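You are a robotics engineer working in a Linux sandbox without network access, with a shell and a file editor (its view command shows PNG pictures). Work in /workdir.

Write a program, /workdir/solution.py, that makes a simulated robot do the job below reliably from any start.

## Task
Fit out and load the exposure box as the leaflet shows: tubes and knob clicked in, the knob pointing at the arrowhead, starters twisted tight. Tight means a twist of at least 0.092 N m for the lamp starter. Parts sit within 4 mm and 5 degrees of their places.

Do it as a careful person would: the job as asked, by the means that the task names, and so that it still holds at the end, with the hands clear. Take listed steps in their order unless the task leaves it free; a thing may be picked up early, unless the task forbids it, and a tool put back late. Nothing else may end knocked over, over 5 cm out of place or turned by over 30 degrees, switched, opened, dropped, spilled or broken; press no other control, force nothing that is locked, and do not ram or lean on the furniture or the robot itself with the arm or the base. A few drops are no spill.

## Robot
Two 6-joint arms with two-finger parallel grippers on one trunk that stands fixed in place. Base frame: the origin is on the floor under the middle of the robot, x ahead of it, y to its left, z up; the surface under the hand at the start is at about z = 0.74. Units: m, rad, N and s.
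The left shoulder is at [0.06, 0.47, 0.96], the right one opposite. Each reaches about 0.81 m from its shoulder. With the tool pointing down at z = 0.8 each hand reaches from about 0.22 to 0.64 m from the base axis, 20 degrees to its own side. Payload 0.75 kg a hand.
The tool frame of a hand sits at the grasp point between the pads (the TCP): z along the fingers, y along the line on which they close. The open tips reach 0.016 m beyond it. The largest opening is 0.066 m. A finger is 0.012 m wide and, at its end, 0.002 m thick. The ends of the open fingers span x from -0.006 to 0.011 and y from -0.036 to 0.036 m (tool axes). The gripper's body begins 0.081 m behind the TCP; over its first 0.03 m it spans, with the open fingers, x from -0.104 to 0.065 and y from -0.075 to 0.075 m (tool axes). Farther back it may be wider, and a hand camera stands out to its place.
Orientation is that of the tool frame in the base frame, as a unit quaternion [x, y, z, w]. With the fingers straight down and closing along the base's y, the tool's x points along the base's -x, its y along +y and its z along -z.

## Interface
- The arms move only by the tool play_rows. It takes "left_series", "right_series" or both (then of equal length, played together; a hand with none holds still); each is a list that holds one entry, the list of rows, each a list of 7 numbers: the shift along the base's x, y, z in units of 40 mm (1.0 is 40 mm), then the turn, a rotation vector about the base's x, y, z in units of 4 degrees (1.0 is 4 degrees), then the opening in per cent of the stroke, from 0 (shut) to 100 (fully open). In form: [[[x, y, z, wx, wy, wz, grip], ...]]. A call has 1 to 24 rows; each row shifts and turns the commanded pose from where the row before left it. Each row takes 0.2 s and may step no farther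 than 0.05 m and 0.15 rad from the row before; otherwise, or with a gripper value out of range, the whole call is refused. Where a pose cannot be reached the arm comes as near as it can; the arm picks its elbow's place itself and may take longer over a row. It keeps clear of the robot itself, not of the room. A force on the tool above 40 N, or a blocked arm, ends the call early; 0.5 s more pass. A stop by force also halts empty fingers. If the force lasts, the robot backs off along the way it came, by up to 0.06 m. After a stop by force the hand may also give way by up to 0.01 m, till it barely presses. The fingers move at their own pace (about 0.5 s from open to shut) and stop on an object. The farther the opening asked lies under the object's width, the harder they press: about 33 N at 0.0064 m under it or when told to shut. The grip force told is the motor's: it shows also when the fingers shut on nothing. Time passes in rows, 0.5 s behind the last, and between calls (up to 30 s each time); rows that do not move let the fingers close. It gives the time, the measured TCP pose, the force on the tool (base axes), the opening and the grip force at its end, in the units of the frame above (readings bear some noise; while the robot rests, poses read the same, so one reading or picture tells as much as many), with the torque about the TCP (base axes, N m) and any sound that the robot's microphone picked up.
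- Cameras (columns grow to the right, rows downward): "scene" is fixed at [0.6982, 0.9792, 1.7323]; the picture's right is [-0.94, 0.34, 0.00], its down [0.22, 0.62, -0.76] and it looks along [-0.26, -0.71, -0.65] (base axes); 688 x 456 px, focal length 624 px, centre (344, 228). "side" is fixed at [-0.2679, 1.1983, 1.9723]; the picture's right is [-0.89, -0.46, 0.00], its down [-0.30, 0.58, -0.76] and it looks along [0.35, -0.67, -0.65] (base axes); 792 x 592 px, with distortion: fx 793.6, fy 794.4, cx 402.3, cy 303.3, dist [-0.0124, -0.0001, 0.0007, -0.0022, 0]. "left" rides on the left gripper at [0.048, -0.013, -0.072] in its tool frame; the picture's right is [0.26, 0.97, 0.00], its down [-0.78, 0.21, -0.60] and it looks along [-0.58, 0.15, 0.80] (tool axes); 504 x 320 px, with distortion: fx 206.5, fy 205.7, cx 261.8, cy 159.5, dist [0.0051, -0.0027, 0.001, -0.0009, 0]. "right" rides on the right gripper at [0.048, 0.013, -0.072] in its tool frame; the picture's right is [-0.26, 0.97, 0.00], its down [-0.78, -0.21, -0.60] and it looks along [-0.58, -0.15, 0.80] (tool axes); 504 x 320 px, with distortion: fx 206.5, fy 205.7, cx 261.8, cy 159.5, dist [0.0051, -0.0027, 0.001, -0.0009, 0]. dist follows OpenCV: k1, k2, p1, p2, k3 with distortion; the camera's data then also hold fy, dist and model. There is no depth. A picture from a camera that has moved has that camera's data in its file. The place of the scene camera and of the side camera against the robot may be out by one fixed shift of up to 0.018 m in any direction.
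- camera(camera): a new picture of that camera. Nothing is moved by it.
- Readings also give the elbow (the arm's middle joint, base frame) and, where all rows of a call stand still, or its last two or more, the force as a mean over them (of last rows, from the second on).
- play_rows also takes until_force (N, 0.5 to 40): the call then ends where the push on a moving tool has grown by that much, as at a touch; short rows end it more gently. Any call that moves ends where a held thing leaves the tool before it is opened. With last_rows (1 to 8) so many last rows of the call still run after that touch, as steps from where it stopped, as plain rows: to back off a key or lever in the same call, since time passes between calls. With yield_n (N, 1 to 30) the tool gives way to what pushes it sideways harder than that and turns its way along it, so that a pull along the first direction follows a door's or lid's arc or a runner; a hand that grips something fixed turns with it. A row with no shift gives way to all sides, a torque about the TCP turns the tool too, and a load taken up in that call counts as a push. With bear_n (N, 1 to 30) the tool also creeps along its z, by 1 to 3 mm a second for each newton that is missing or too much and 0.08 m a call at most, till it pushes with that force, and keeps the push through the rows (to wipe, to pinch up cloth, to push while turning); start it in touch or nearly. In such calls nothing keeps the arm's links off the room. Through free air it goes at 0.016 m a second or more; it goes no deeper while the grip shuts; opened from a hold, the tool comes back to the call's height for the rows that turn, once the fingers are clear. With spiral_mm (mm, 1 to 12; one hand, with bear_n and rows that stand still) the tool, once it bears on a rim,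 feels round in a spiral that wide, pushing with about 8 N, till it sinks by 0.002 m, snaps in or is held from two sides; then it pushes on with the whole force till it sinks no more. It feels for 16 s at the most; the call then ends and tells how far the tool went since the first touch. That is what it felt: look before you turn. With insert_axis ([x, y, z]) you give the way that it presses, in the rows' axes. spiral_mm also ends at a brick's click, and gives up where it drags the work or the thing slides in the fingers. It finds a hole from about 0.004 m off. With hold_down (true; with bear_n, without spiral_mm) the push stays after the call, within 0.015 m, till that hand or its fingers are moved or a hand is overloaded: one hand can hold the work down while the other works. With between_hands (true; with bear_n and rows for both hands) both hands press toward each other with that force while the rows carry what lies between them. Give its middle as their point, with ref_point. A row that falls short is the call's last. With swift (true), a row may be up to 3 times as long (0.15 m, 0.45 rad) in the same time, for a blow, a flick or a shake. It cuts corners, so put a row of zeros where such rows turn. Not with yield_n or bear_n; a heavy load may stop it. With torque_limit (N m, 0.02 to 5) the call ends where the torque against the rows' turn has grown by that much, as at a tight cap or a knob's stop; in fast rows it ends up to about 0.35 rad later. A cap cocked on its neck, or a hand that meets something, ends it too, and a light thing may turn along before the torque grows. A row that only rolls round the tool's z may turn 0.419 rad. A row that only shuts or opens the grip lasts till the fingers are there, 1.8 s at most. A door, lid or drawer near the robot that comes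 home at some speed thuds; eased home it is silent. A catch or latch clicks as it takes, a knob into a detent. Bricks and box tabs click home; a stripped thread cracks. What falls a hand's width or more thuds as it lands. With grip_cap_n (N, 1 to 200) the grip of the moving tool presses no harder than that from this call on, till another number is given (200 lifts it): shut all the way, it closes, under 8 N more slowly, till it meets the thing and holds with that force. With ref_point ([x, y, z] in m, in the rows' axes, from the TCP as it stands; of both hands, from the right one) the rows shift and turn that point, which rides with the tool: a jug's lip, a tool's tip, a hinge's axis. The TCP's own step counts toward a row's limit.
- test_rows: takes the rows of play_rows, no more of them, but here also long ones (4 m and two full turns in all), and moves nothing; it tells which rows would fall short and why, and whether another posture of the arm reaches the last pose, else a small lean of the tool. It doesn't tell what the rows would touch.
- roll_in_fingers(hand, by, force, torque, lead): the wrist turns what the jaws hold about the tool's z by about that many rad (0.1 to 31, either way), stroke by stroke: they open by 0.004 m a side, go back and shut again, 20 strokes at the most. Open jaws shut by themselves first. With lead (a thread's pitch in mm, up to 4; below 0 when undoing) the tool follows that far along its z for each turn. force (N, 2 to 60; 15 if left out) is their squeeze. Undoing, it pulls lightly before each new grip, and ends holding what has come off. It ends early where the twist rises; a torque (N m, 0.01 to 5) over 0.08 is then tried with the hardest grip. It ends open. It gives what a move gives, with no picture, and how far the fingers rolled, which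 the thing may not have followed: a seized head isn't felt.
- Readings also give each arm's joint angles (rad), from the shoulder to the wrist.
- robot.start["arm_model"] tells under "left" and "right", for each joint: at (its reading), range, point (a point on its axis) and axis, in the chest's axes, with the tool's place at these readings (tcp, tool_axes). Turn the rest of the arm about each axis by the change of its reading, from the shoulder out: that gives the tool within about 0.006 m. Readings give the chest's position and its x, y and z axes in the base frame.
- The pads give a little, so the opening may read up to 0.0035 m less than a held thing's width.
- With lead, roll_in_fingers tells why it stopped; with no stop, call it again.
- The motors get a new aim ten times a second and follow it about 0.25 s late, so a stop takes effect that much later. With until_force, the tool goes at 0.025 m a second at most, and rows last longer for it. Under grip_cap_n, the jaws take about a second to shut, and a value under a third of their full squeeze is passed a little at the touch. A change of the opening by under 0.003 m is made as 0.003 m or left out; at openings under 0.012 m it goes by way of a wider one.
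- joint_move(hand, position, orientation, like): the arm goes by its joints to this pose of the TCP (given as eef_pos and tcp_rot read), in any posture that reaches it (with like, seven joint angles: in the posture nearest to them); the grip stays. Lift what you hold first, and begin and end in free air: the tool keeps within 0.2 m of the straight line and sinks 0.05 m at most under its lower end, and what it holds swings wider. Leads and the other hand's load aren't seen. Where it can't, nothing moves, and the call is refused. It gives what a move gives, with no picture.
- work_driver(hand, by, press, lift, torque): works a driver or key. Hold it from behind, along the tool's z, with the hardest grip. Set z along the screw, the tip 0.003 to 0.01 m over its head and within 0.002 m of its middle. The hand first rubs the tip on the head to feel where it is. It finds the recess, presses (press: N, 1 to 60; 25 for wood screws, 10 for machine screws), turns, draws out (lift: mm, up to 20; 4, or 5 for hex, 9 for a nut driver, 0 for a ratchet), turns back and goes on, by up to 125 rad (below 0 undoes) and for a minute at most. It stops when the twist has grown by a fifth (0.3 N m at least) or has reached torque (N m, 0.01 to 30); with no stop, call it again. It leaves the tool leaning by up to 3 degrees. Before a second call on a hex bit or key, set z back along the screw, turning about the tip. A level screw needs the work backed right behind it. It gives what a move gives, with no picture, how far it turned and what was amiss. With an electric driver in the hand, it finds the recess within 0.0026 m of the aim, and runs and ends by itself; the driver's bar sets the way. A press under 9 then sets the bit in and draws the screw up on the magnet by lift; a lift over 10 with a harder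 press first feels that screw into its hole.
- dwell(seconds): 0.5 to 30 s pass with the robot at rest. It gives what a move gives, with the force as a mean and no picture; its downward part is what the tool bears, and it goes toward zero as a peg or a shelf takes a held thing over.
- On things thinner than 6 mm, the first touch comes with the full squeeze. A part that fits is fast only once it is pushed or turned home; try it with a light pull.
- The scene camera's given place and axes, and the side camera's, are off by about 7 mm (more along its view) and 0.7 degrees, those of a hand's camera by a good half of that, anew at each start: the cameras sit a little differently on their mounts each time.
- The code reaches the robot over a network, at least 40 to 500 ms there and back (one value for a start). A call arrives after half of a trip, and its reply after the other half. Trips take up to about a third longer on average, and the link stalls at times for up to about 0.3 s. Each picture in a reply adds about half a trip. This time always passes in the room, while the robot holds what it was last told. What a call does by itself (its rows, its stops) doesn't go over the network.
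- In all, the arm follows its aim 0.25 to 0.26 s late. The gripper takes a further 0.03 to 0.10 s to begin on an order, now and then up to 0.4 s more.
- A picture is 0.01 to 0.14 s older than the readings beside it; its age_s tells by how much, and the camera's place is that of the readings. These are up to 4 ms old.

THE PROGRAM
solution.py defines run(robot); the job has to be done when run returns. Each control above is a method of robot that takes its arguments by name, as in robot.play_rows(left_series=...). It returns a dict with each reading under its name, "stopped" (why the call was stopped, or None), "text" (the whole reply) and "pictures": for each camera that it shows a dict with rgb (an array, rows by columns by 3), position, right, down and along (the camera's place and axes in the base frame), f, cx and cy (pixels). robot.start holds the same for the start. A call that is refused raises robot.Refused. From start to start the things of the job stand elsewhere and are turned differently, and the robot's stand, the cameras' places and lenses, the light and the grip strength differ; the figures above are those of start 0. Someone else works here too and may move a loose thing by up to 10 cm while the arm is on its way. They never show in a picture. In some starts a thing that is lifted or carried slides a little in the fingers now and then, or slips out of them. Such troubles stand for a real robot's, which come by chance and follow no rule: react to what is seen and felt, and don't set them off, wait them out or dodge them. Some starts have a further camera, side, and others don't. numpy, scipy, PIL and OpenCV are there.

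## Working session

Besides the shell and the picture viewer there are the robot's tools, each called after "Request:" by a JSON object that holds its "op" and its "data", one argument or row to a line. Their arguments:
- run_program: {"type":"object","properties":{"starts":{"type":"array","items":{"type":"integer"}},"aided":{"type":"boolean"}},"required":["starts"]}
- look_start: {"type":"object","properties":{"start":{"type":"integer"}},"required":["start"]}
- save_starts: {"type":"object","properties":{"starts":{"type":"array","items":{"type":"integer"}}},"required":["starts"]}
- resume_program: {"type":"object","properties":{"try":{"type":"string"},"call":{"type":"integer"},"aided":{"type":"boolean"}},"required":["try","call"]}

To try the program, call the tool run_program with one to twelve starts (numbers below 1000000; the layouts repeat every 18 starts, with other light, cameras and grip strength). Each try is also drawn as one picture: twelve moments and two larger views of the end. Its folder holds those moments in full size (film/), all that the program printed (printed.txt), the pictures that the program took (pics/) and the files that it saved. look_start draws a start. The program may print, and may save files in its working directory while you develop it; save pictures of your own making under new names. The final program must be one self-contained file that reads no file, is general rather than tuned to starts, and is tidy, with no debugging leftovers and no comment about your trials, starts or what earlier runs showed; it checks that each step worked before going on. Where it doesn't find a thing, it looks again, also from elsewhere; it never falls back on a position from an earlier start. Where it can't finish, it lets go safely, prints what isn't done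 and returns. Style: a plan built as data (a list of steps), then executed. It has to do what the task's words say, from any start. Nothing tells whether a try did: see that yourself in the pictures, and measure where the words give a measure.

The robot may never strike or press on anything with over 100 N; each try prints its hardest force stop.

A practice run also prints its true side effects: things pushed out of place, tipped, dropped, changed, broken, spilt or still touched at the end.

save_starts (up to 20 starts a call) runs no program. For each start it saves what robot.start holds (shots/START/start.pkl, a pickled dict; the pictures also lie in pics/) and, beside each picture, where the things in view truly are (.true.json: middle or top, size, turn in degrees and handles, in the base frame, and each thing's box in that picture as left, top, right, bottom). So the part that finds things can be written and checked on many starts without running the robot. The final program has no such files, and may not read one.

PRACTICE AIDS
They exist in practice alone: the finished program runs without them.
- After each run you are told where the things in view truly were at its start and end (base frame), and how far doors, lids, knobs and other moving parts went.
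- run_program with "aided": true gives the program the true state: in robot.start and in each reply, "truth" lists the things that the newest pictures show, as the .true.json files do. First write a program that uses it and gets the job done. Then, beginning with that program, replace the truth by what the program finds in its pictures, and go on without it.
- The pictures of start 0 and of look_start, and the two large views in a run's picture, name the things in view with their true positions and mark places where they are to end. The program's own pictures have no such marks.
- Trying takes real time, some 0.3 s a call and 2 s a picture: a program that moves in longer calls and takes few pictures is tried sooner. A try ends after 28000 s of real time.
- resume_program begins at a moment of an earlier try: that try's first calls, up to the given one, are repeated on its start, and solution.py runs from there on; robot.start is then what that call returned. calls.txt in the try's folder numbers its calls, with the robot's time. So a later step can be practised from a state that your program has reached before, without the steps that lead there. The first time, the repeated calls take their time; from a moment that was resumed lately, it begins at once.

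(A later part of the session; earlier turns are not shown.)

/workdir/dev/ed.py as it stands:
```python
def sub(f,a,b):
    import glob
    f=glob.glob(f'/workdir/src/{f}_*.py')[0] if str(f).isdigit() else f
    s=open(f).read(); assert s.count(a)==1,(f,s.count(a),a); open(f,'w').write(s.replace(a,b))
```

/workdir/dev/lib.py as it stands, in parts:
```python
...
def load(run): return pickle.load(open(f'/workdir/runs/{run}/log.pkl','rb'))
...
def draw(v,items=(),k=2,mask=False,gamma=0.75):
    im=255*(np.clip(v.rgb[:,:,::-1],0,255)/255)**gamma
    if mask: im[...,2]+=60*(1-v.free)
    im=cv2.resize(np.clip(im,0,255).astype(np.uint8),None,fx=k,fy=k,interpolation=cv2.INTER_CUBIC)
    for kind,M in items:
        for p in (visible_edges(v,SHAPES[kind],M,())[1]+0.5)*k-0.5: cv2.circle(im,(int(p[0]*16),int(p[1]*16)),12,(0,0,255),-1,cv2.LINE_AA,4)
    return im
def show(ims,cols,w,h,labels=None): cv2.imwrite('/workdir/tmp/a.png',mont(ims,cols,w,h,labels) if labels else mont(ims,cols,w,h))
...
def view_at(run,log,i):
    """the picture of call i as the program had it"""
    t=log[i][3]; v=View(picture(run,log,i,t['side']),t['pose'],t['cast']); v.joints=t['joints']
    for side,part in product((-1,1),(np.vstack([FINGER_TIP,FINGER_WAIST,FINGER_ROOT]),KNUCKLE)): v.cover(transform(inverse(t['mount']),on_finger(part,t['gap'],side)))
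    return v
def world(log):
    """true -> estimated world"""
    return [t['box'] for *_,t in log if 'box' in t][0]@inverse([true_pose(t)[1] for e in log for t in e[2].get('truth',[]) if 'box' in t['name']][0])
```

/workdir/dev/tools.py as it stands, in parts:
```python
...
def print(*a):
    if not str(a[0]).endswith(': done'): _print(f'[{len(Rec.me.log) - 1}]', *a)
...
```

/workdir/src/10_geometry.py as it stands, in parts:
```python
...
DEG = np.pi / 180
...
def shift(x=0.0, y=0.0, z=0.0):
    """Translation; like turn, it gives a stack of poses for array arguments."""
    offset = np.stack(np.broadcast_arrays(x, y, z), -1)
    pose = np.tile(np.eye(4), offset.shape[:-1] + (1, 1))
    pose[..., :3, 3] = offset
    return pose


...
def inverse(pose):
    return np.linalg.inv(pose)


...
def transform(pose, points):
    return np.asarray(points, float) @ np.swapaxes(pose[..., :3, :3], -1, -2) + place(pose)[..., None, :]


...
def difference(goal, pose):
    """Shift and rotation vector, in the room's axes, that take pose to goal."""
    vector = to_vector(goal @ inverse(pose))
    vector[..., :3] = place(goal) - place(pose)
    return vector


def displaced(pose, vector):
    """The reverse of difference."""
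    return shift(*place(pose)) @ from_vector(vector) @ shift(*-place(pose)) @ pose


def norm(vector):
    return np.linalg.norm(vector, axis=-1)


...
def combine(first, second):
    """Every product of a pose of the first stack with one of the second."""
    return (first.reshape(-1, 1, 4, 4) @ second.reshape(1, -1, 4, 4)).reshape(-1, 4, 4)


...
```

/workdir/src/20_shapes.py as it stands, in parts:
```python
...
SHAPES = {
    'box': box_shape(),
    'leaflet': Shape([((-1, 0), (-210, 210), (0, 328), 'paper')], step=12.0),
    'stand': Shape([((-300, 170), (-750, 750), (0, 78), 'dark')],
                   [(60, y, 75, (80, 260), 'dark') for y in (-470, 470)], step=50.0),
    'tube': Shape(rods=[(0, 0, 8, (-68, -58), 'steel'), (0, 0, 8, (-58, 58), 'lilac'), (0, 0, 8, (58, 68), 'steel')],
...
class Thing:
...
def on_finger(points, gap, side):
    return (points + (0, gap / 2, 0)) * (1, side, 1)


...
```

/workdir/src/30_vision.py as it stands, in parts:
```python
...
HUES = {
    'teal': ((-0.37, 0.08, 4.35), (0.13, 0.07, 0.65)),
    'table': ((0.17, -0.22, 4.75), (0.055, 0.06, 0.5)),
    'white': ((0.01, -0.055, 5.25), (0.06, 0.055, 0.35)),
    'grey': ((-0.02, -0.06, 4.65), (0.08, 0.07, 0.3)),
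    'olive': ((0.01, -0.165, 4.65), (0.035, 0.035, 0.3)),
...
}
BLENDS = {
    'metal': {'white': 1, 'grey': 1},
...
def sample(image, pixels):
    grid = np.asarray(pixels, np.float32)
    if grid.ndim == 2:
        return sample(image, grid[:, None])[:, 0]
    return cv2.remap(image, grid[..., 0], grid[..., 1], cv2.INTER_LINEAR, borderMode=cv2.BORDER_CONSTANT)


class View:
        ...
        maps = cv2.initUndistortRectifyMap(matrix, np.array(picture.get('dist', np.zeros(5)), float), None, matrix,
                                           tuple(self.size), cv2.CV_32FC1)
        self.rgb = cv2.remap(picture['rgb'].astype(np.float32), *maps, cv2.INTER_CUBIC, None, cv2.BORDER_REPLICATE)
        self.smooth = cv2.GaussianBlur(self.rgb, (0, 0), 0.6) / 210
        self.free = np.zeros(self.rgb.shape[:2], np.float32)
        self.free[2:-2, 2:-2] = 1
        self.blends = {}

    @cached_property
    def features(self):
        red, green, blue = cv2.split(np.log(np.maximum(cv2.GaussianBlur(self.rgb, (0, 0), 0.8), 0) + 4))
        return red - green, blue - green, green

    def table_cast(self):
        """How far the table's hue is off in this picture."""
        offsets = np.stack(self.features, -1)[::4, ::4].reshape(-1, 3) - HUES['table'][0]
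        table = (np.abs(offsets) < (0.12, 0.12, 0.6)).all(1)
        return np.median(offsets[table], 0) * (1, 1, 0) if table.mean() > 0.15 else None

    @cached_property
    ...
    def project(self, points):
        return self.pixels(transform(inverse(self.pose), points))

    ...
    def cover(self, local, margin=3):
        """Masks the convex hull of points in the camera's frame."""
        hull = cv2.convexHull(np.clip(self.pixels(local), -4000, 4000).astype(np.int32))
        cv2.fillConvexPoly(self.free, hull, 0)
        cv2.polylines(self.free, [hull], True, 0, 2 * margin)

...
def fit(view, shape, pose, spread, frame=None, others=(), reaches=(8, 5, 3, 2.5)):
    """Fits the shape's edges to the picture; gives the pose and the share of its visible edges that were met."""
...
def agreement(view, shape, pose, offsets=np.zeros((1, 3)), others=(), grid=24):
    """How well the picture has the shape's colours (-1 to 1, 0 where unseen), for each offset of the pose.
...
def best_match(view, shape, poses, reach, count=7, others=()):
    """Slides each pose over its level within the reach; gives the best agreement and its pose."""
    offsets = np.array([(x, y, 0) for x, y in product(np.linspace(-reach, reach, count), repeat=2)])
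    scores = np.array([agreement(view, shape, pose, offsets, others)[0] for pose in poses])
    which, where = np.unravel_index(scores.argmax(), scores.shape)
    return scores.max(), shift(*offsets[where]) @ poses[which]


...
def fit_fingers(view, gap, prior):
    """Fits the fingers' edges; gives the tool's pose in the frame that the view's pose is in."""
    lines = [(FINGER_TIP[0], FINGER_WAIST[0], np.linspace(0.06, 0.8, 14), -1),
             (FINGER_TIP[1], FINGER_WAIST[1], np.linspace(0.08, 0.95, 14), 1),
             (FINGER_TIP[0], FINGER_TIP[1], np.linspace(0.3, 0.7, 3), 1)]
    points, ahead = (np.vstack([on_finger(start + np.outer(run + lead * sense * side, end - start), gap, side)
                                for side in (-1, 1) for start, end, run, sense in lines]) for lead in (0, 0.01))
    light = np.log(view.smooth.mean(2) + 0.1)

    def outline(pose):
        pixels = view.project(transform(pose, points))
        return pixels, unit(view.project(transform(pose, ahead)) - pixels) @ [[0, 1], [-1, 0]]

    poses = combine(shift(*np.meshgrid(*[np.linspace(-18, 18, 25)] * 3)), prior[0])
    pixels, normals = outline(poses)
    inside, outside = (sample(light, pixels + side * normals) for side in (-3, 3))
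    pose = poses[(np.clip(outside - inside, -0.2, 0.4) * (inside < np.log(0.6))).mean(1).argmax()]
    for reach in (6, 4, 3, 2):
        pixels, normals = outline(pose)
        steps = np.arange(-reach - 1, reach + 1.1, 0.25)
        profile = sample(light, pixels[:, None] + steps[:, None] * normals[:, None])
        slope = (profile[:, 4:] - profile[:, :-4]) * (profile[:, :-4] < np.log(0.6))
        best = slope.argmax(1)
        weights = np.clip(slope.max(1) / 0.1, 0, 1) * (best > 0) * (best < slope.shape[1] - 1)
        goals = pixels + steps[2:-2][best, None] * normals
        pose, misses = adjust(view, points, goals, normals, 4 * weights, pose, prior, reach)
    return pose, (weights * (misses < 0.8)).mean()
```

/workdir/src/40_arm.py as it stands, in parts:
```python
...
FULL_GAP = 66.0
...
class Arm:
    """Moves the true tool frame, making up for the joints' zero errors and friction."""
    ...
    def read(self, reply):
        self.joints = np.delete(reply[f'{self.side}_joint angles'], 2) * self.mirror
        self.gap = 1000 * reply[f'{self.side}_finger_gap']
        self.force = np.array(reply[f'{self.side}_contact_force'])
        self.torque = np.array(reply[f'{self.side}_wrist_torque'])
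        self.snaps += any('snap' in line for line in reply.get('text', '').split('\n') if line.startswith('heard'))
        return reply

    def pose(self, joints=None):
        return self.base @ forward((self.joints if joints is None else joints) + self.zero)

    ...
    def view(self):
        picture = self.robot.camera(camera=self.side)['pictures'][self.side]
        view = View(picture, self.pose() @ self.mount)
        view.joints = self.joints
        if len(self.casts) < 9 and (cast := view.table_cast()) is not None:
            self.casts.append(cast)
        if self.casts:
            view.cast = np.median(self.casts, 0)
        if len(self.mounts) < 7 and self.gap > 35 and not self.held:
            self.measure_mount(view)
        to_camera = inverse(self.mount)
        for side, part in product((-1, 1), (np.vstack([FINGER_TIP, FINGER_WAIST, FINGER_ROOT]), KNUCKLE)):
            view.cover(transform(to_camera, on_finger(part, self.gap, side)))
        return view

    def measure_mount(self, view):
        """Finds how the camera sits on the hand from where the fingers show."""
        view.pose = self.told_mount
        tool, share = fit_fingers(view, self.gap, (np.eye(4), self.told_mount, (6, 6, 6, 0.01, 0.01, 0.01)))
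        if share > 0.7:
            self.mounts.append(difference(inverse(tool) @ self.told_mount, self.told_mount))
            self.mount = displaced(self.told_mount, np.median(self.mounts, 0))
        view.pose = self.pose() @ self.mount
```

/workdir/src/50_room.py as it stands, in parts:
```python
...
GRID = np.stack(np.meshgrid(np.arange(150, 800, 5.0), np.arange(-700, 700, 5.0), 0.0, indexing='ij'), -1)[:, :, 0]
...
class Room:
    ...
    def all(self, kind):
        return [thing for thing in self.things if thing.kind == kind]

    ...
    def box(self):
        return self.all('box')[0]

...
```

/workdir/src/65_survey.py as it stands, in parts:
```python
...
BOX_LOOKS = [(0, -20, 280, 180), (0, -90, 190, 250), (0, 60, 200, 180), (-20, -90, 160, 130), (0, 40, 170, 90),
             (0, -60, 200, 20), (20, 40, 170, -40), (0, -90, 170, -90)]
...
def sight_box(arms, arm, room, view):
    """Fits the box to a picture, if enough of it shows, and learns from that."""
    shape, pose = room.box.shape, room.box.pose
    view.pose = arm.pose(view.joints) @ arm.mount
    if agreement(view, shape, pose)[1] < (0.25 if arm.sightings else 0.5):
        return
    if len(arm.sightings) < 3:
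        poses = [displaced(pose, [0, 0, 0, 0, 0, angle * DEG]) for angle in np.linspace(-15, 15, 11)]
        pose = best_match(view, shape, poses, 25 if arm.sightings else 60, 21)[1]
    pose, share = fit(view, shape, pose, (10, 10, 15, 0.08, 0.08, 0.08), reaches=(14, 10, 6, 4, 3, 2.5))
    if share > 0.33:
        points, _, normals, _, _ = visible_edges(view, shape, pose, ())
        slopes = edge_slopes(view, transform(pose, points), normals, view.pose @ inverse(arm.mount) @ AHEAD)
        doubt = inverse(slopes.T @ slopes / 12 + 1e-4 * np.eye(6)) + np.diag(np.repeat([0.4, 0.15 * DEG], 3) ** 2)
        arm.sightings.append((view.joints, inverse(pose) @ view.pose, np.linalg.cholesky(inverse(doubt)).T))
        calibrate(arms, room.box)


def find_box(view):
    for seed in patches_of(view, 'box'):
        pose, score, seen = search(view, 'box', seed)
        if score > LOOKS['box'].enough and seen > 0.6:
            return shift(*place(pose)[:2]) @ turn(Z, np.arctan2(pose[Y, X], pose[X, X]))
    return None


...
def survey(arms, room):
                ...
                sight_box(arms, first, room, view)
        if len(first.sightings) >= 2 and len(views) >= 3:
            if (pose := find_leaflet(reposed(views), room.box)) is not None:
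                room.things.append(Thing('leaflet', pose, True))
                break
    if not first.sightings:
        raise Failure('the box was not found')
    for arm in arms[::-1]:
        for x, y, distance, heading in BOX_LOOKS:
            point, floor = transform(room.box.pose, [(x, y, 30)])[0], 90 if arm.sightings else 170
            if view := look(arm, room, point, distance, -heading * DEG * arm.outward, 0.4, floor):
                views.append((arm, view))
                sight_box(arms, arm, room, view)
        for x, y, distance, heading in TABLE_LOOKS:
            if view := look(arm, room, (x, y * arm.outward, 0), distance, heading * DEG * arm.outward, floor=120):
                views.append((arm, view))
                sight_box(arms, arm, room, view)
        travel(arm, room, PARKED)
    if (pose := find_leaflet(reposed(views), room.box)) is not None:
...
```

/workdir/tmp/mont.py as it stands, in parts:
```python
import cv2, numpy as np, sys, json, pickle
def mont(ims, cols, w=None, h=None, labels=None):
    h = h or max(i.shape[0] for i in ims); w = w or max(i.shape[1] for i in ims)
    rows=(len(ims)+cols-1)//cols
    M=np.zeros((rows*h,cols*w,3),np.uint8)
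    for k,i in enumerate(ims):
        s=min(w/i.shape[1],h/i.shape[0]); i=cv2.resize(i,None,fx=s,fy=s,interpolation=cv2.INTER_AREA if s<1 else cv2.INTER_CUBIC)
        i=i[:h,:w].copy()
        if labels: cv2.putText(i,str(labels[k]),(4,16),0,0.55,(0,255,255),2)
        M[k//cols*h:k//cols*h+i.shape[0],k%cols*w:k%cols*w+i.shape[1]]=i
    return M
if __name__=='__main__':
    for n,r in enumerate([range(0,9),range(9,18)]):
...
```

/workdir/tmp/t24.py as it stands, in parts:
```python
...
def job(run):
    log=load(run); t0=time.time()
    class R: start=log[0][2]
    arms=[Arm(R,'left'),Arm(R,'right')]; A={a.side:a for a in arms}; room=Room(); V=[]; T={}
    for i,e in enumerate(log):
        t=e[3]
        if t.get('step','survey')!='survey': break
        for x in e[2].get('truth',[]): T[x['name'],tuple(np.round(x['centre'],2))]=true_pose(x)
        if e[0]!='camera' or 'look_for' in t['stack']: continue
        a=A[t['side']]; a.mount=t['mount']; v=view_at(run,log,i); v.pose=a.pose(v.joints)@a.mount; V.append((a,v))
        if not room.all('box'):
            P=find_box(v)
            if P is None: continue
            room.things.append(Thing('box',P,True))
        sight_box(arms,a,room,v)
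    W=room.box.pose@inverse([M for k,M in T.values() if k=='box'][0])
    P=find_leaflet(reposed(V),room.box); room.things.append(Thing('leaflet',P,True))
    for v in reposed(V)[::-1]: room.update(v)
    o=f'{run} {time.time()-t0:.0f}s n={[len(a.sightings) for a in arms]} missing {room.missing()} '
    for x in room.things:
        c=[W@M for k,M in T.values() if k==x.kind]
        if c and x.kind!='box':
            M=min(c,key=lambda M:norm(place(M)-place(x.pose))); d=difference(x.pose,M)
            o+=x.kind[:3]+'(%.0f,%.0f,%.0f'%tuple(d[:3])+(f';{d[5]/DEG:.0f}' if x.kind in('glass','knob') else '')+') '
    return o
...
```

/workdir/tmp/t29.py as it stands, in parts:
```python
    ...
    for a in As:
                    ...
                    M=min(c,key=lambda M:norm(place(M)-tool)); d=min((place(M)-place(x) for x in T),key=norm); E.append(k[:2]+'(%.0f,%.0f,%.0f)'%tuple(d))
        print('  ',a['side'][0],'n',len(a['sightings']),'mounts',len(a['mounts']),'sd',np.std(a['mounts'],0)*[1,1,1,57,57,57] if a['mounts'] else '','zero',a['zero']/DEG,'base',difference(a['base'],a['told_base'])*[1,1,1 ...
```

```bash
cd /workdir; python - <<'E'
exec(open('dev/ed.py').read())
sub(30,"""    poses = combine(shift(*np.meshgrid(*[np.linspace(-18, 18, 25)] * 3)), prior[0])
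""","""    across, along = np.linspace(-15, 15, 25), np.linspace(-30, 30, 25)
    poses = combine(view.pose @ shift(*np.meshgrid(across, across, along)), inverse(view.pose) @ prior[0])
""")
sub(40,"(6, 6, 6, 0.01, 0.01, 0.01)","(6, 6, 12, 0.01, 0.01, 0.01)")
sub(40,"""        if share > 0.7:
            self.mounts.append(difference(inverse(tool) @ self.told_mount, self.told_mount))
            self.mount = displaced(self.told_mount, np.median(self.mounts, 0))
""","""        self.mounts.append((share, difference(inverse(tool) @ self.told_mount, self.told_mount)))
        best = sorted(self.mounts, key=lambda mount: -mount[0])[:len(self.mounts) // 3 + 1]
        self.mount = displaced(self.told_mount, np.median([error for _, error in best], 0))
""")
sub(40,"len(self.mounts) < 7 and self.gap > 35 and not self.held","len(self.mounts) < 14 and self.gap > FULL_GAP - 3")
sub('tmp/t30.py',"(6,6,6,","(6,6,12,")
sub('tmp/t24.py',"a.mount=t['mount']; v=view_at(run,log,i); v.pose","a.gap=t['gap']; v=view_at(run,log,i); len(a.mounts)<14 and a.measure_mount(v); t['mount']=a.mount; v=view_at(run,log,i); v.pose")
sub('tmp/t29.py',"'sd',np.std(a['mounts'],0)*[1,1,1,57,57,57] if a['mounts'] else '',","")
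E
python tmp/t30.py 018_start20:right 018_start18:left 018_start30:right | cut -c1-200; python tmp/t24.py 018_start{18,20,24,29,30,34}
```

```text
018_start20:right [98 89 92 85 93 73 77 73 80 77 87 98] [-8.7 -2.7 11.7  0.1 -0.1 -0.5] [1.2 1.2 3.7 0.2 0.1 0.4]
018_start18:left [ 88 100  95  95  81 100  64  95  70  88  88  88] [-12.3  -2.7  11.3  -0.1  -0.1  -0.3] [1.8 1.3 5.9 0.1 0.1 0.3]
018_start30:right [87 83 80 90 88 85 75 77 73 69 81 99] [-3.7 -4.   2.3  0.2 -0.3  0. ] [2.  1.8 6.6 0.1 0.2 0.5]
018_start18 20s n=[1, 11] missing ['glass'] lea(-3,-6,0) scr(-2,-5,0) sta(-2,-2,-1) sta(-1,1,-0) sta(-0,1,0) pad(-3,1,-0) kno(-0,-1,0;-1) wei(-1,1,0) wei(-1,-1,-0) tub(-1,1,1) tub(-0,0,-0) tub(-1,-1,1) 
018_start20 22s n=[8, 10] missing [] lea(-8,-1,0) sta(1,-2,0) scr(1,1,-0) gla(1,1,-0;0) tub(0,-1,-1) tub(-0,-1,-1) sta(-1,0,-0) sta(-1,1,0) tub(-1,-1,-1) wei(-2,-1,-0) wei(-1,-1,-0) pad(-1,-0,-0) kno(-0,-1,0;0) 
018_start24 24s n=[9, 11] missing [] lea(-8,7,0) sta(0,-0,0) wei(-1,1,0) scr(-0,-1,-0) gla(1,2,-0;0) tub(0,-0,-1) sta(-0,1,0) sta(1,-0,0) pad(-1,-1,-0) tub(-0,-1,-1) kno(-0,1,0;0) wei(1,-0,-0) tub(2,0,0) 
018_start29 24s n=[10, 11] missing ['pad'] lea(-3,1,0) sta(0,0,0) scr(-0,-1,-0) gla(0,-1,-1;0) tub(-0,-1,-0) sta(-1,0,0) sta(-1,-0,-0) tub(-0,-1,-0) tub(-1,-1,-0) kno(-1,0,0;1) wei(-1,-0,-0) wei(-1,-0,-0) 
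018_start30 20s n=[12, 10] missing [] lea(-6,-0,0) scr(-1,-0,-0) gla(1,-0,-0;-0) tub(2,-3,-3) tub(0,-1,-1) sta(-0,-0,-0) kno(-2,0,0;2) sta(-1,-0,0) tub(1,-1,-0) sta(-1,0,0) pad(-1,1,-0) wei(-1,-0,-0) wei(-1,0,0) 
018_start34 22s n=[10, 10] missing [] lea(-1,3,0) pad(-0,-1,-0) scr(-0,1,-0) gla(1,1,-0;0) tub(-4,-0,-4) sta(-0,0,0) sta(-4,0,0) sta(-4,0,0) tub(-3,-0,-7) tub(-1,-1,-1) kno(-4,-0,0;-1) wei(-2,1,-0) wei(-2,0,-0) 
```

```bash
cd /workdir; cat > tmp/t31.py <<'E'
# replay the box sightings
exec(open('/workdir/dev/lib.py').read())
from multiprocessing import Pool
_fit=fit
def job(run):
    log=load(run); out=[]; ims=[]
    class R: start=log[0][2]
    arms=[Arm(R,'left'),Arm(R,'right')]; A={a.side:a for a in arms}; room=Room()
    def spy(view,shape,pose,*a,**k):
        P,s=_fit(view,shape,pose,*a,**k); spy.last=(P,s); return P,s
    globals()['fit']=spy
    for i,e in enumerate(log):
        t=e[3]
        if t.get('step','survey')!='survey': break
        if e[0]!='camera' or 'look_for' in t['stack']: continue
        a=A[t['side']]; a.gap=t['gap']; v=view_at(run,log,i); len(a.mounts)<14 and a.measure_mount(v); t['mount']=a.mount; v=view_at(run,log,i); v.pose=a.pose(v.joints)@a.mount
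        if not room.all('box'):
            P=find_box(v)
            if P is None: continue
            room.things.append(Thing('box',P,True))
        spy.last=None; B=room.box.pose; seen=agreement(v,room.box.shape,B)[1]; n=len(a.sightings); sight_box(arms,a,room,v)
        if spy.last:
            out.append(f"{a.side[0]}{i}:{seen:.1f}/{spy.last[1]:.2f}/{norm(difference(spy.last[0],B)[:3]):.0f}"+('' if len(a.sightings)>n else '!'))
            if spy.last[1]<.45: ims.append((draw(v,[('box',spy.last[0])],1),f'{run} {i}'))
    return run+' '+' '.join(out),ims
R=Pool(2).map(job,sys.argv[1:])
for o,_ in R: print(o)
ims=[x for _,m in R for x in m][:12]
if ims: show([x[0] for x in ims],3,504,320,[x[1] for x in ims])
E
python tmp/t31.py 018_start{18,20,24,29,30,34}
```

```text
018_start18 r5:0.9/0.61/4 r8:0.7/0.57/6 r12:0.9/0.67/2 r14:0.9/0.51/2 r16:0.7/0.57/1 r18:0.3/0.69/2 r20:0.5/0.62/1 r23:0.7/0.53/1 r25:0.3/0.46/1 r27:0.8/0.46/1 r41:0.7/0.49/1 l44:0.7/0.31/20! l58:0.6/0.36/17
018_start20 r5:0.9/0.58/1 r8:1.0/0.52/5 r10:0.5/0.56/2 r12:0.8/0.60/2 r14:0.7/0.58/3 r18:0.3/0.69/2 r20:0.6/0.58/2 r23:0.6/0.50/1 r27:0.7/0.51/0 r41:0.8/0.61/1 l44:0.8/0.48/21 l46:0.3/0.51/1 l48:0.6/0.47/1 l50:0.5/0.52/1 l52:0.4/0.43/1 l55:0.4/0.50/1 l57:0.4/0.45/1 l73:0.9/0.46/1
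018_start24 r5:1.0/0.59/0 r8:0.9/0.44/4 r10:0.7/0.52/2 r12:0.8/0.57/1 r14:0.7/0.57/1 r16:0.3/0.46/1 r18:0.4/0.71/1 r20:0.6/0.54/1 r23:0.6/0.51/0 r27:0.8/0.54/2 r41:0.6/0.66/1 l44:0.9/0.63/11 l46:0.3/0.77/1 l48:0.6/0.55/1 l50:0.6/0.63/0 l52:0.4/0.47/1 l55:0.5/0.64/0 l57:0.5/0.52/1 l59:0.3/0.60/0 l73:0.7/0.58/3
018_start29 r5:0.9/0.56/5 r8:0.9/0.57/2 r10:0.6/0.55/2 r12:0.8/0.62/1 r14:0.7/0.60/1 r16:0.3/0.50/1 r18:0.4/0.74/1 r20:0.7/0.56/1 r23:0.6/0.55/1 r27:0.7/0.56/1 r41:0.6/0.69/1 l44:0.9/0.61/8 l46:0.3/0.68/2 l48:0.6/0.55/2 l50:0.6/0.58/2 l52:0.4/0.46/1 l55:0.5/0.52/1 l57:0.5/0.51/1 l59:0.3/0.55/2 l67:0.3/0.62/2 l73:0.8/0.58/1
018_start30 r5:1.0/0.64/8 r8:0.9/0.59/7 r10:0.4/0.66/2 r12:0.8/0.59/1 r14:0.7/0.60/2 r18:0.3/0.74/1 r20:0.6/0.51/2 r23:0.6/0.54/1 r27:0.7/0.50/2 r41:0.6/0.67/1 l44:1.0/0.69/24 l46:0.3/0.77/2 l48:0.6/0.57/1 l50:0.6/0.59/2 l52:0.4/0.49/2 l55:0.6/0.63/1 l57:0.5/0.55/0 l59:0.3/0.64/0 l65:0.3/0.53/5 l67:0.3/0.68/4 l71:0.3/0.39/2 l73:0.7/0.60/1
018_start34 r5:0.9/0.73/9 r8:0.9/0.59/15 r12:0.8/0.68/2 r14:0.7/0.66/1 r16:0.3/0.56/1 r18:0.3/0.75/1 r20:0.6/0.63/1 r23:0.6/0.59/1 r27:0.8/0.57/1 r41:0.4/0.74/1 l44:1.0/0.64/16 l46:0.3/0.73/2 l48:0.6/0.58/2 l50:0.6/0.58/2 l52:0.4/0.52/2 l55:0.5/0.56/1 l57:0.5/0.53/1 l59:0.3/0.79/1 l71:0.3/0.60/3 l73:0.7/0.58/2
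```

View /workdir/tmp/a.png

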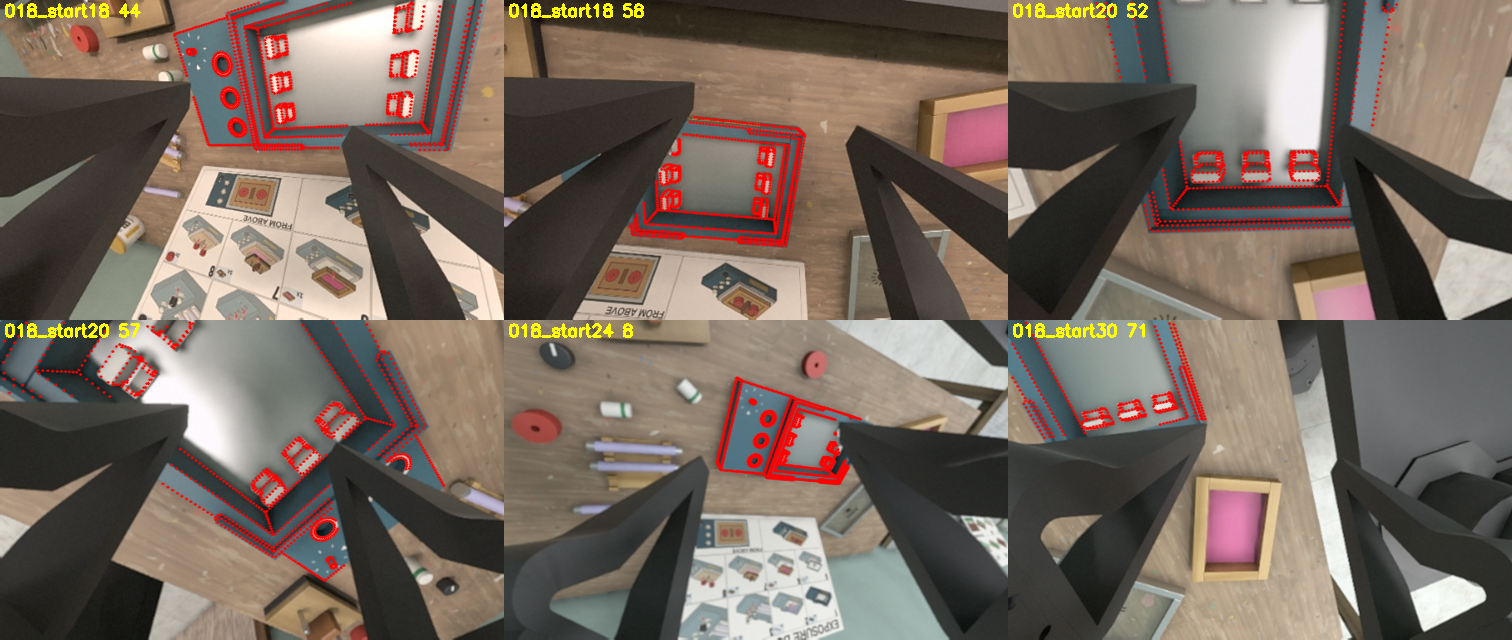

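```bash
cd /workdir; cat > tmp/t32.py <<'E'
# colour casts: hue of truly bare table, and of the fingers
exec(open('/workdir/dev/lib.py').read())
for run in sys.argv[1:]:
    log=load(run); W=world(log)
    for side in('left','right'):
        H=[];C=[];G=[]
        idx=[i for i,e in enumerate(log) if e[0]=='camera' and e[3]['side']==side][:14]
        for i in idx:
            v=view_at(run,log,i); F=np.stack(v.features,-1); c=v.table_cast(); C.append(c is not None)
            T=[W@M for k,M in map(true_pose,log[0][2]['truth'])]; bx=[t['box'] for *_,t in log if 'box' in t][0]
            P=GRID[::3,::3].reshape(-1,3); P=P[(P[:,0]>bx[0,3]-160)&(P[:,0]<bx[0,3]+120)&(abs(P[:,1])<520)]; P=P[np.min([norm(P[:,:2]-M[:2,3]) for M in T],0)>120]
            px=v.project(P); k=(sample(v.free,px)>.9)&(transform(inverse(v.pose),P)[:,2]>50)
            if k.sum()>20: H.append(np.median(sample(F,px[k]),0))
            G.append(np.median(F[(v.free<.5)&(F[...,2]<4.3)],0))
        print(run,side[0],'used',log[idx[-1]][3]['cast'][:2],sum(C),'table',np.median(H,0)-HUES['table'][0],'sd',np.std(H,0),'fingers',np.median(G,0))
E
python tmp/t32.py 018_start{18,20,24,29,30,34} 017_start{0,3,8}
```

```text
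018_start18 l used [ 0.1  -0.05] 14 table [ 0.1  -0.05 -0.09] sd [0.06 0.06 0.08] fingers [ 0.13 -0.14  3.28]
018_start18 r used [ 0.   -0.01] 13 table [-0.03  0.03  0.13] sd [0.09 0.06 0.16] fingers [ 0.01 -0.1   3.55]
018_start20 l used [ 0.03 -0.01] 14 table [-0.    0.03 -0.24] sd [0.12 0.08 0.15] fingers [ 0.03 -0.09  3.27]
018_start20 r used [ 0.   -0.02] 13 table [-0.16  0.14  0.04] sd [0.15 0.1  0.18] fingers [ 0.01 -0.11  3.69]
018_start24 l used [-0.02  0.01] 14 table [-0.03  0.03  0.03] sd [0.16 0.1  0.12] fingers [-0.01 -0.07  3.47]
018_start24 r used [-0.04  0.04] 12 table [-0.21  0.21  0.01] sd [0.18 0.12 0.18] fingers [-0.04 -0.05  3.6 ]
018_start29 l used [ 0.01 -0.04] 14 table [-0.   -0.02  0.06] sd [0.09 0.08 0.12] fingers [ 0.02 -0.12  3.6 ]
018_start29 r used [-0.04  0.01] 12 table [-0.2   0.17  0.1 ] sd [0.18 0.11 0.19] fingers [-0.04 -0.08  3.59]
018_start30 l used [-0.03  0.01] 14 table [-0.04  0.03  0.01] sd [0.08 0.07 0.1 ] fingers [-0.02 -0.07  3.56]
018_start30 r used [-0.02  0.01] 12 table [-0.26  0.19 -0.05] sd [0.16 0.09 0.15] fingers [-0.02 -0.08  3.62]
018_start34 l used [-0.02  0.  ] 14 table [-0.12  0.12  0.12] sd [0.12 0.09 0.13] fingers [-0.01 -0.06  3.68]
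018_start34 r used [-0.04 -0.  ] 12 table [-0.31  0.2  -0.09] sd [0.16 0.09 0.16] fingers [-0.05 -0.08  3.62]
017_start0 l used [ 0.01 -0.03] 14 table [-0.01  0.    0.05] sd [0.09 0.07 0.16] fingers [ 0.02 -0.12  3.55]
017_start0 r used [-0.02  0.  ] 12 table [-0.05  0.07  0.25] sd [0.14 0.09 0.19] fingers [-0.01 -0.09  3.73]
017_start3 l used [-0.02  0.01] 14 table [-0.04  0.04 -0.  ] sd [0.14 0.1  0.12] fingers [-0.02 -0.06  3.45]
017_start3 r used [-0.01  0.01] 13 table [-0.24  0.2   0.06] sd [0.17 0.1  0.23] fingers [-0.   -0.08  3.56]
017_start8 l used [-0.01 -0.  ] 14 table [-0.04  0.04  0.05] sd [0.09 0.06 0.16] fingers [-0.01 -0.07  3.52]
017_start8 r used [-0.02  0.02] 13 table [-0.06  0.08  0.06] sd [0.09 0.06 0.1 ] fingers [-0.02 -0.06  3.5 ]
```

```bash
cd /workdir; python - <<'E'
exec(open('dev/ed.py').read())
sub(30,"""        table = (np.abs(offsets) < (0.12, 0.12, 0.6)).all(1)
        return np.median(offsets[table], 0) * (1, 1, 0) if table.mean() > 0.15 else None
""","""        cast = np.zeros(3)
        for window in 0.16, 0.12, 0.1, 0.1:
            table = (np.abs(offsets - cast) < (window, window, 0.65)).all(1)
            if table.mean() < 0.12:
                return None
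            cast = np.median(offsets[table], 0) * (1, 1, 0)
        return cast
""")
E
cat > tmp/t33.py <<'E'
exec(open('/workdir/dev/lib.py').read())
run='018_start18'; log=load(run); arm=Arm(type('R',(),dict(start=log[0][2])),'left'); ims=[]
for r in ('018_start18','018_start20','018_start34'):
  l=load(r)
  for s in('left','right'): print(r,s,[(lambda c:c is not None and tuple((100*c[:2]).astype(int).tolist()))(view_at(r,l,i).table_cast()) for i,e in enumerate(l[:80]) if e[0]=='camera' and e[3]['side']==s][:10])
for i in(44,58):
    t=log[i][3]; v=view_at(run,log,i); arm.gap=t['gap']; arm.measure_mount(v); t['mount']=arm.mount; t['cast']=v.table_cast(); v=view_at(run,log,i); v.pose=arm.pose(v.joints)@arm.mount
    B=[M for k,M,f in t['things'] if k=='box'][0]; sh=SHAPES['box']
    P=best_match(v,sh,[displaced(B,[0,0,0,0,0,a*DEG]) for a in np.linspace(-15,15,11)],60,21)[1]
    for k in range(3):
        P,s=fit(v,sh,P,(10,10,15,.08,.08,.08),reaches=(14,10,6,4,3,2.5)); print(i,s,difference(P,B)*[1,1,1,57,57,57])
        if k in(0,2): ims.append(draw(v,[('box',P)],2))
show(ims,2,756,480)
E
python tmp/t33.py
```

```text
018_start18 left [(-5, 10), (-4, 10), (10, -6), (10, -5), (9, -4), (10, -6), (10, -5), (10, -4)]
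018_start18 right [(0, 0), (0, -1), (0, -1), (0, -2), (0, 0), (0, 0), (0, 0), (0, 0), (-1, 1), (0, 0)]
018_start20 left [(3, -1), (3, -2), (2, -1), (2, 1), (1, 1), (2, 0), (3, -1), (3, -2), (2, -1), (2, -1)]
018_start20 right [(0, -1), (0, -2), (1, -4), (0, -3), (0, -2), False, (1, -3), (0, 0), (-1, 1), (0, -2)]
018_start34 left [(-2, 0), (-2, 0), (-2, 1), (-3, 1), (-2, 3), (-2, 0), (-2, 0), (-1, 0), (-1, 0), (-2, 1)]
018_start34 right [(-4, 0), (-4, 0), (-4, -1), (-4, 0), (-5, 0), False, (-3, -1), (-5, 1), (-5, 1), (-5, 2)]
44 0.013109749 [-58.79  59.66   1.41  -0.2    0.5   11.21]
44 0.015445358 [-58.78  60.19   2.92  -0.02   0.98  10.56]
44 0.015468228 [-58.71  60.67   4.33   0.26   1.8    9.95]
58 0.36050048 [  8.14 -14.49  -3.47  -1.55  -3.29  -6.41]
58 0.37341756 [  6.83 -14.48  -1.69  -0.16  -2.48  -5.25]
58 0.3738062 [  6.73 -14.43  -1.55  -0.13  -2.41  -5.24]
```

View /workdir/tmp/a.png

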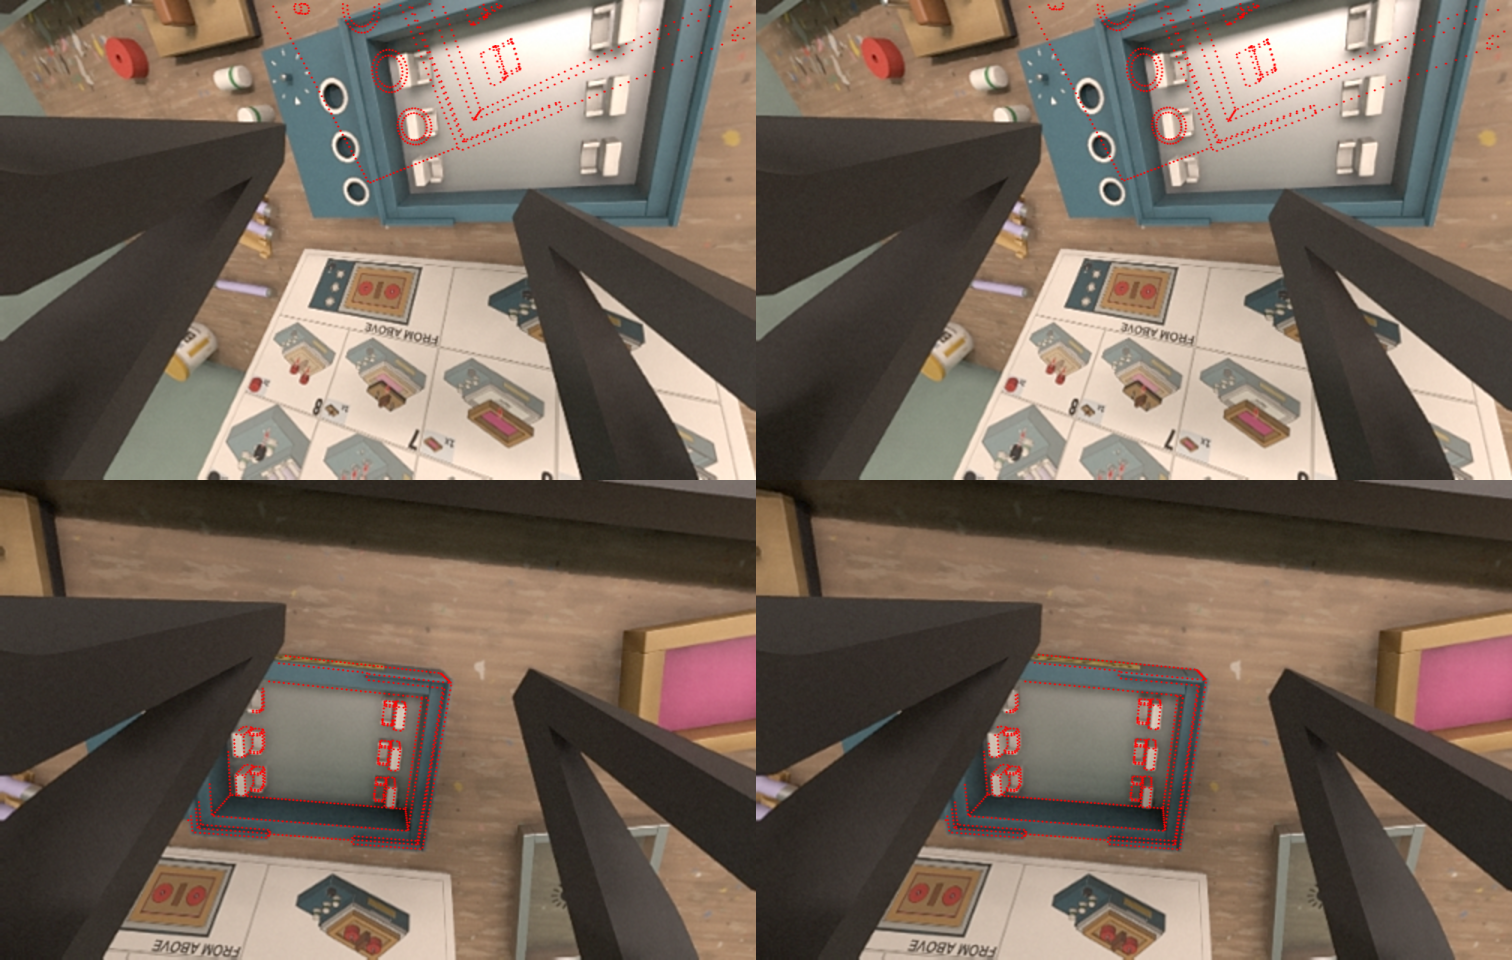

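```bash
cd /workdir; python - <<'E'
exec(open('dev/ed.py').read())
s=open('src/30_vision.py').read()
a=s.index("    def table_cast(self):"); b=s.index("    @cached_property\n    def hues")
s=s[:a]+'''    def own_cast(self):
        """How far the hues are off in this picture: roughly by the grey fingers, then by the table if it shows."""
        features = np.stack(self.features, -1)[::4, ::4]
        cast = np.median(features[(self.free[::4, ::4] < 0.5) & (features[..., 2] < 4.4)], 0) - FINGER_HUE
        for window in 0.09, 0.07, 0.07:
            offsets = features - HUES['table'][0]
            table = (np.abs(offsets - cast) < (window, window, 0.6)).all(-1)
            if table.mean() > 0.1:
                cast = np.median(offsets[table], 0)
        return cast

'''+s[b:]
open('src/30_vision.py','w').write(s)
sub(30,"BLENDS = {","FINGER_HUE = (0.005, -0.08, 3.5)\nBLENDS = {")
sub(40,"""        if len(self.casts) < 9 and (cast := view.table_cast()) is not None:
            self.casts.append(cast)
        if self.casts:
            view.cast = np.median(self.casts, 0)
""","")
sub(40,"""            view.cover(transform(to_camera, on_finger(part, self.gap, side)))
""","""            view.cover(transform(to_camera, on_finger(part, self.gap, side)))
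        if len(self.casts) < 18:
            self.casts.append(view.own_cast())
        view.cast = np.median(self.casts, 0)
""")
sub(65,"if share > 0.33:","if share > 0.26:")
sub(65,"""        for x, y, distance, heading in BOX_LOOKS:
            point, floor = transform(room.box.pose, [(x, y, 30)])[0], 90 if arm.sightings else 170
""","""        for number, (x, y, distance, heading) in enumerate(BOX_LOOKS * 2):
            if number >= len(BOX_LOOKS) and len(arm.sightings) >= 6:
                break
            point = transform(room.box.pose, [(x, y, 30)])[0]
            distance, floor = (distance, 90) if arm.sightings else (300, 170)
""")
E
cat > tmp/t32.py <<'E'
exec(open('/workdir/dev/lib.py').read())
for run in sys.argv[1:]:
    log=load(run); o=run
    for side in('left','right'):
        C=np.array([view_at(run,log,i).own_cast() for i in [i for i,e in enumerate(log) if e[0]=='camera' and e[3]['side']==side][:18]])
        o+=f' {side[0]} first{C[0]} med{np.median(C,0)} sd{C.std(0)}'
    print(o)
E
python tmp/t32.py 018_start{18,20,24,29,30,34} 017_start{0,3,8};  python dev/tr.py 018_start29 431 456 | cut -c1-200;  python dev/tr.py 018_start29 508 519 | cut -c1-200
```

```text
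018_start18 l first[ 0.11 -0.06 -0.08] med[ 0.1  -0.06 -0.13] sd[0.   0.01 0.07] r first[ 0.   -0.01  0.04] med[ 0.   -0.01 -0.06] sd[0.01 0.02 0.11]
018_start20 l first[ 0.03 -0.02 -0.1 ] med[ 0.03 -0.01 -0.11] sd[0.01 0.02 0.08] r first[ 0.   -0.02  0.25] med[ 0.01 -0.03  0.19] sd[0.01 0.02 0.1 ]
018_start24 l first[-0.02  0.01 -0.02] med[-0.02  0.01  0.04] sd[0.01 0.01 0.1 ] r first[-0.04  0.04  0.18] med[-0.04  0.03  0.17] sd[0.01 0.02 0.12]
018_start29 l first[ 0.02 -0.04  0.08] med[ 0.01 -0.03  0.09] sd[0.01 0.02 0.1 ] r first[-0.04  0.01  0.14] med[-0.04 -0.    0.14] sd[0.01 0.02 0.12]
018_start30 l first[-0.02  0.    0.04] med[-0.03  0.01  0.08] sd[0.01 0.02 0.11] r first[-0.02  0.    0.18] med[-0.02 -0.    0.07] sd[0.01 0.02 0.11]
018_start34 l first[-0.02  0.    0.1 ] med[-0.02  0.01  0.17] sd[0.01 0.01 0.09] r first[-0.04 -0.    0.2 ] med[-0.04 -0.    0.16] sd[0.01 0.01 0.07]
017_start0 l first[ 0.02 -0.04 -0.05] med[ 0.01 -0.03  0.07] sd[0.01 0.01 0.07] r first[-0.02  0.    0.22] med[-0.02 -0.    0.13] sd[0.01 0.02 0.09]
017_start3 l first[-0.02  0.01 -0.03] med[-0.03  0.02  0.02] sd[0.01 0.02 0.09] r first[-0.01  0.01  0.05] med[-0.01  0.01  0.08] sd[0.01 0.02 0.1 ]
017_start8 l first[-0.01 -0.   -0.11] med[-0.01  0.01  0.06] sd[0.01 0.01 0.08] r first[-0.02  0.02  0.05] med[-0.02  0.02 -0.08] sd[0.01 0.01 0.1 ]
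432 r make_way>travel (321.1,-467.9,313.5) err(-1.7,-2.7,-1.8)
433 l fetch>travel (649.0,507.5,75.9) err(3.9,2.6,1.4)
434 l fetch
435 l close_on>glide (645.1,505.2,45.7) err(-2.2,-0.1,-3.2) F(3,0,3) g25.5
436 l settle>glide (648.0,505.6,50.5) err(0.7,0.3,1.5) F(3,0,-2) g25.5
437 l close_on>glide (646.5,504.0,26.1) err(-0.8,-1.2,1.2) F(4,0,3) g25.5
438 l fetch>close_on>grip (646.2,503.8,25.5) F(4,0,6) g11.5
439 l close_on>glide (643.1,502.7,41.5) err(-3.1,-1.1,-9.0) F(2,-1,-11) g11.5 held(659.6,431.6,16.0)
440 l lower_into>travel (559.7,150.8,103.4) err(0.6,-1.9,4.4)
441 l lower_into>glide (557.5,152.7,83.7) err(-1.6,0.0,0.7) F(3,-1,0) g11.5 held(484.6,152.3,58.1)
442 l lower_into>look_in_hand seen(0.0,0.0,0.0) inhand(0.7,0.8,-1.1)(-2.3,2.5,-0.5) est-true(0.3,0.3,2.0) tilt1.0
443 l settle>glide (559.3,151.1,79.4) err(0.2,-0.5,1.0) F(-20,9,-2) g11.5 held(486.3,151.2,57.5)
444 l lower_into>glide (559.7,151.4,71.5) err(0.6,-0.2,3.1) F(-8,5,6) g11.8 held(486.8,151.6,49.2)
445 l lower_into>glide (559.0,151.1,70.7) err(-0.7,-0.3,-0.7) push9 F(10,-5,12) g11.8 held(486.1,151.5,48.4)
446 l lower_into>glide (559.9,150.5,71.4) err(0.7,-1.1,5.1) F(-25,14,4) g11.8 held(487.0,150.5,49.2)
447 l lower_into>glide (559.9,153.4,74.1) err(0.7,1.7,-5.3) F(1,-1,-11) g11.8 held(486.9,153.7,52.3)
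448 l lower_into>look_in_hand seen(0.0,-0.0,0.0) inhand(0.2,0.3,1.2)(-1.3,2.5,-0.1) est-true(0.9,0.7,1.1) tilt1.0
449 l settle>glide (556.8,152.1,76.2) err(-2.6,-0.2,-1.8) F(15,-8,-9) g11.8 held(483.4,152.5,55.3)
450 l settle>nudge (559.2,151.6,76.2) err(0.5,-0.2,0.0) F(0,0,-4) g11.8 held(485.9,151.3,54.6)
451 l lower_into>glide (559.7,150.5,74.2) err(0.3,-1.7,6.2) F(3,-1,7) g11.8 held(486.5,149.6,52.5)
452 l lower_into>glide (560.5,151.7,74.4) err(0.8,1.2,0.2) push9 F(14,-7,10) g11.8 held(487.3,150.4,52.6)
453 l lower_into>glide (559.5,151.8,78.1) err(0.1,-0.4,-0.9) F(-0,0,-10) g11.8 held(486.3,151.7,56.5)
454 l lower_into>look_in_hand seen(0.0,0.0,0.0) inhand(0.5,-0.0,-0.2)(0.1,1.0,0.3) est-true(1.1,-0.6,1.5) tilt2.0
455 l settle>nudge (561.5,151.5,77.5) err(1.0,-0.4,-0.5) F(16,-9,-3) g11.8 held(488.3,150.6,55.5)
456 l settle>nudge (559.9,152.2,76.8) err(-0.4,0.4,-0.7) F(10,-5,-6) g11.8 held(486.6,152.1,55.1)
508 l lower_into>glide (559.8,153.4,72.0) err(0.3,-2.1,5.6) F(-16,8,4) g11.8 held(485.8,152.2,51.7)
509 l lower_into>glide (559.8,153.8,71.3) err(-0.0,0.4,-0.7) push9 F(4,-2,8) g11.8 held(485.9,152.8,50.8) SETBACK the glass did not go into its place
510 l recover>glide (558.7,153.7,95.3) err(-1.2,-0.1,-6.0) F(0,1,-10) g11.8 held(484.5,152.6,75.5)
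511 l set_down>travel (641.9,508.6,49.7) err(-3.5,2.7,-0.4)
512 l recover>set_down>look_in_hand inhand(-0.5,0.4,1.8)(-0.6,-1.2,0.5) est-true(0.4,-1.2,0.6) tilt2.0
513 l set_down>glide (646.5,505.4,29.7) err(1.8,-0.3,1.1) F(-14,-1,1) g11.8 held(664.8,433.7,8.9)
514 l set_down>glide (649.1,505.7,26.7) err(4.5,-0.0,8.0) F(-11,-1,6) g11.8 held(667.9,434.0,6.1)
515 l let_go>glide (648.3,505.5,25.4) err(-0.7,-0.2,-1.3) F(5,0,-5) g11.8 held(667.1,433.9,4.8)
516 l set_down>let_go>grip (648.8,504.9,26.6) F(3,-1,-2) g24.8 held(668.0,433.2,6.4)
517 l let_go>glide (652.5,504.2,82.3) err(3.7,-0.6,5.8) F(-0,-0,-6) g24.8 leg ('left', 8, 10, 12, ([668., 434.,   6.]), ([486., 152.,  46.]), True)
518 l fetch>travel (651.8,505.8,84.3) err(-0.3,0.7,2.7)
519 l fetch leg ('left', 8, 10, 12, ([659., 432.,   5.]), ([486., 152.,  46.]), True)
```

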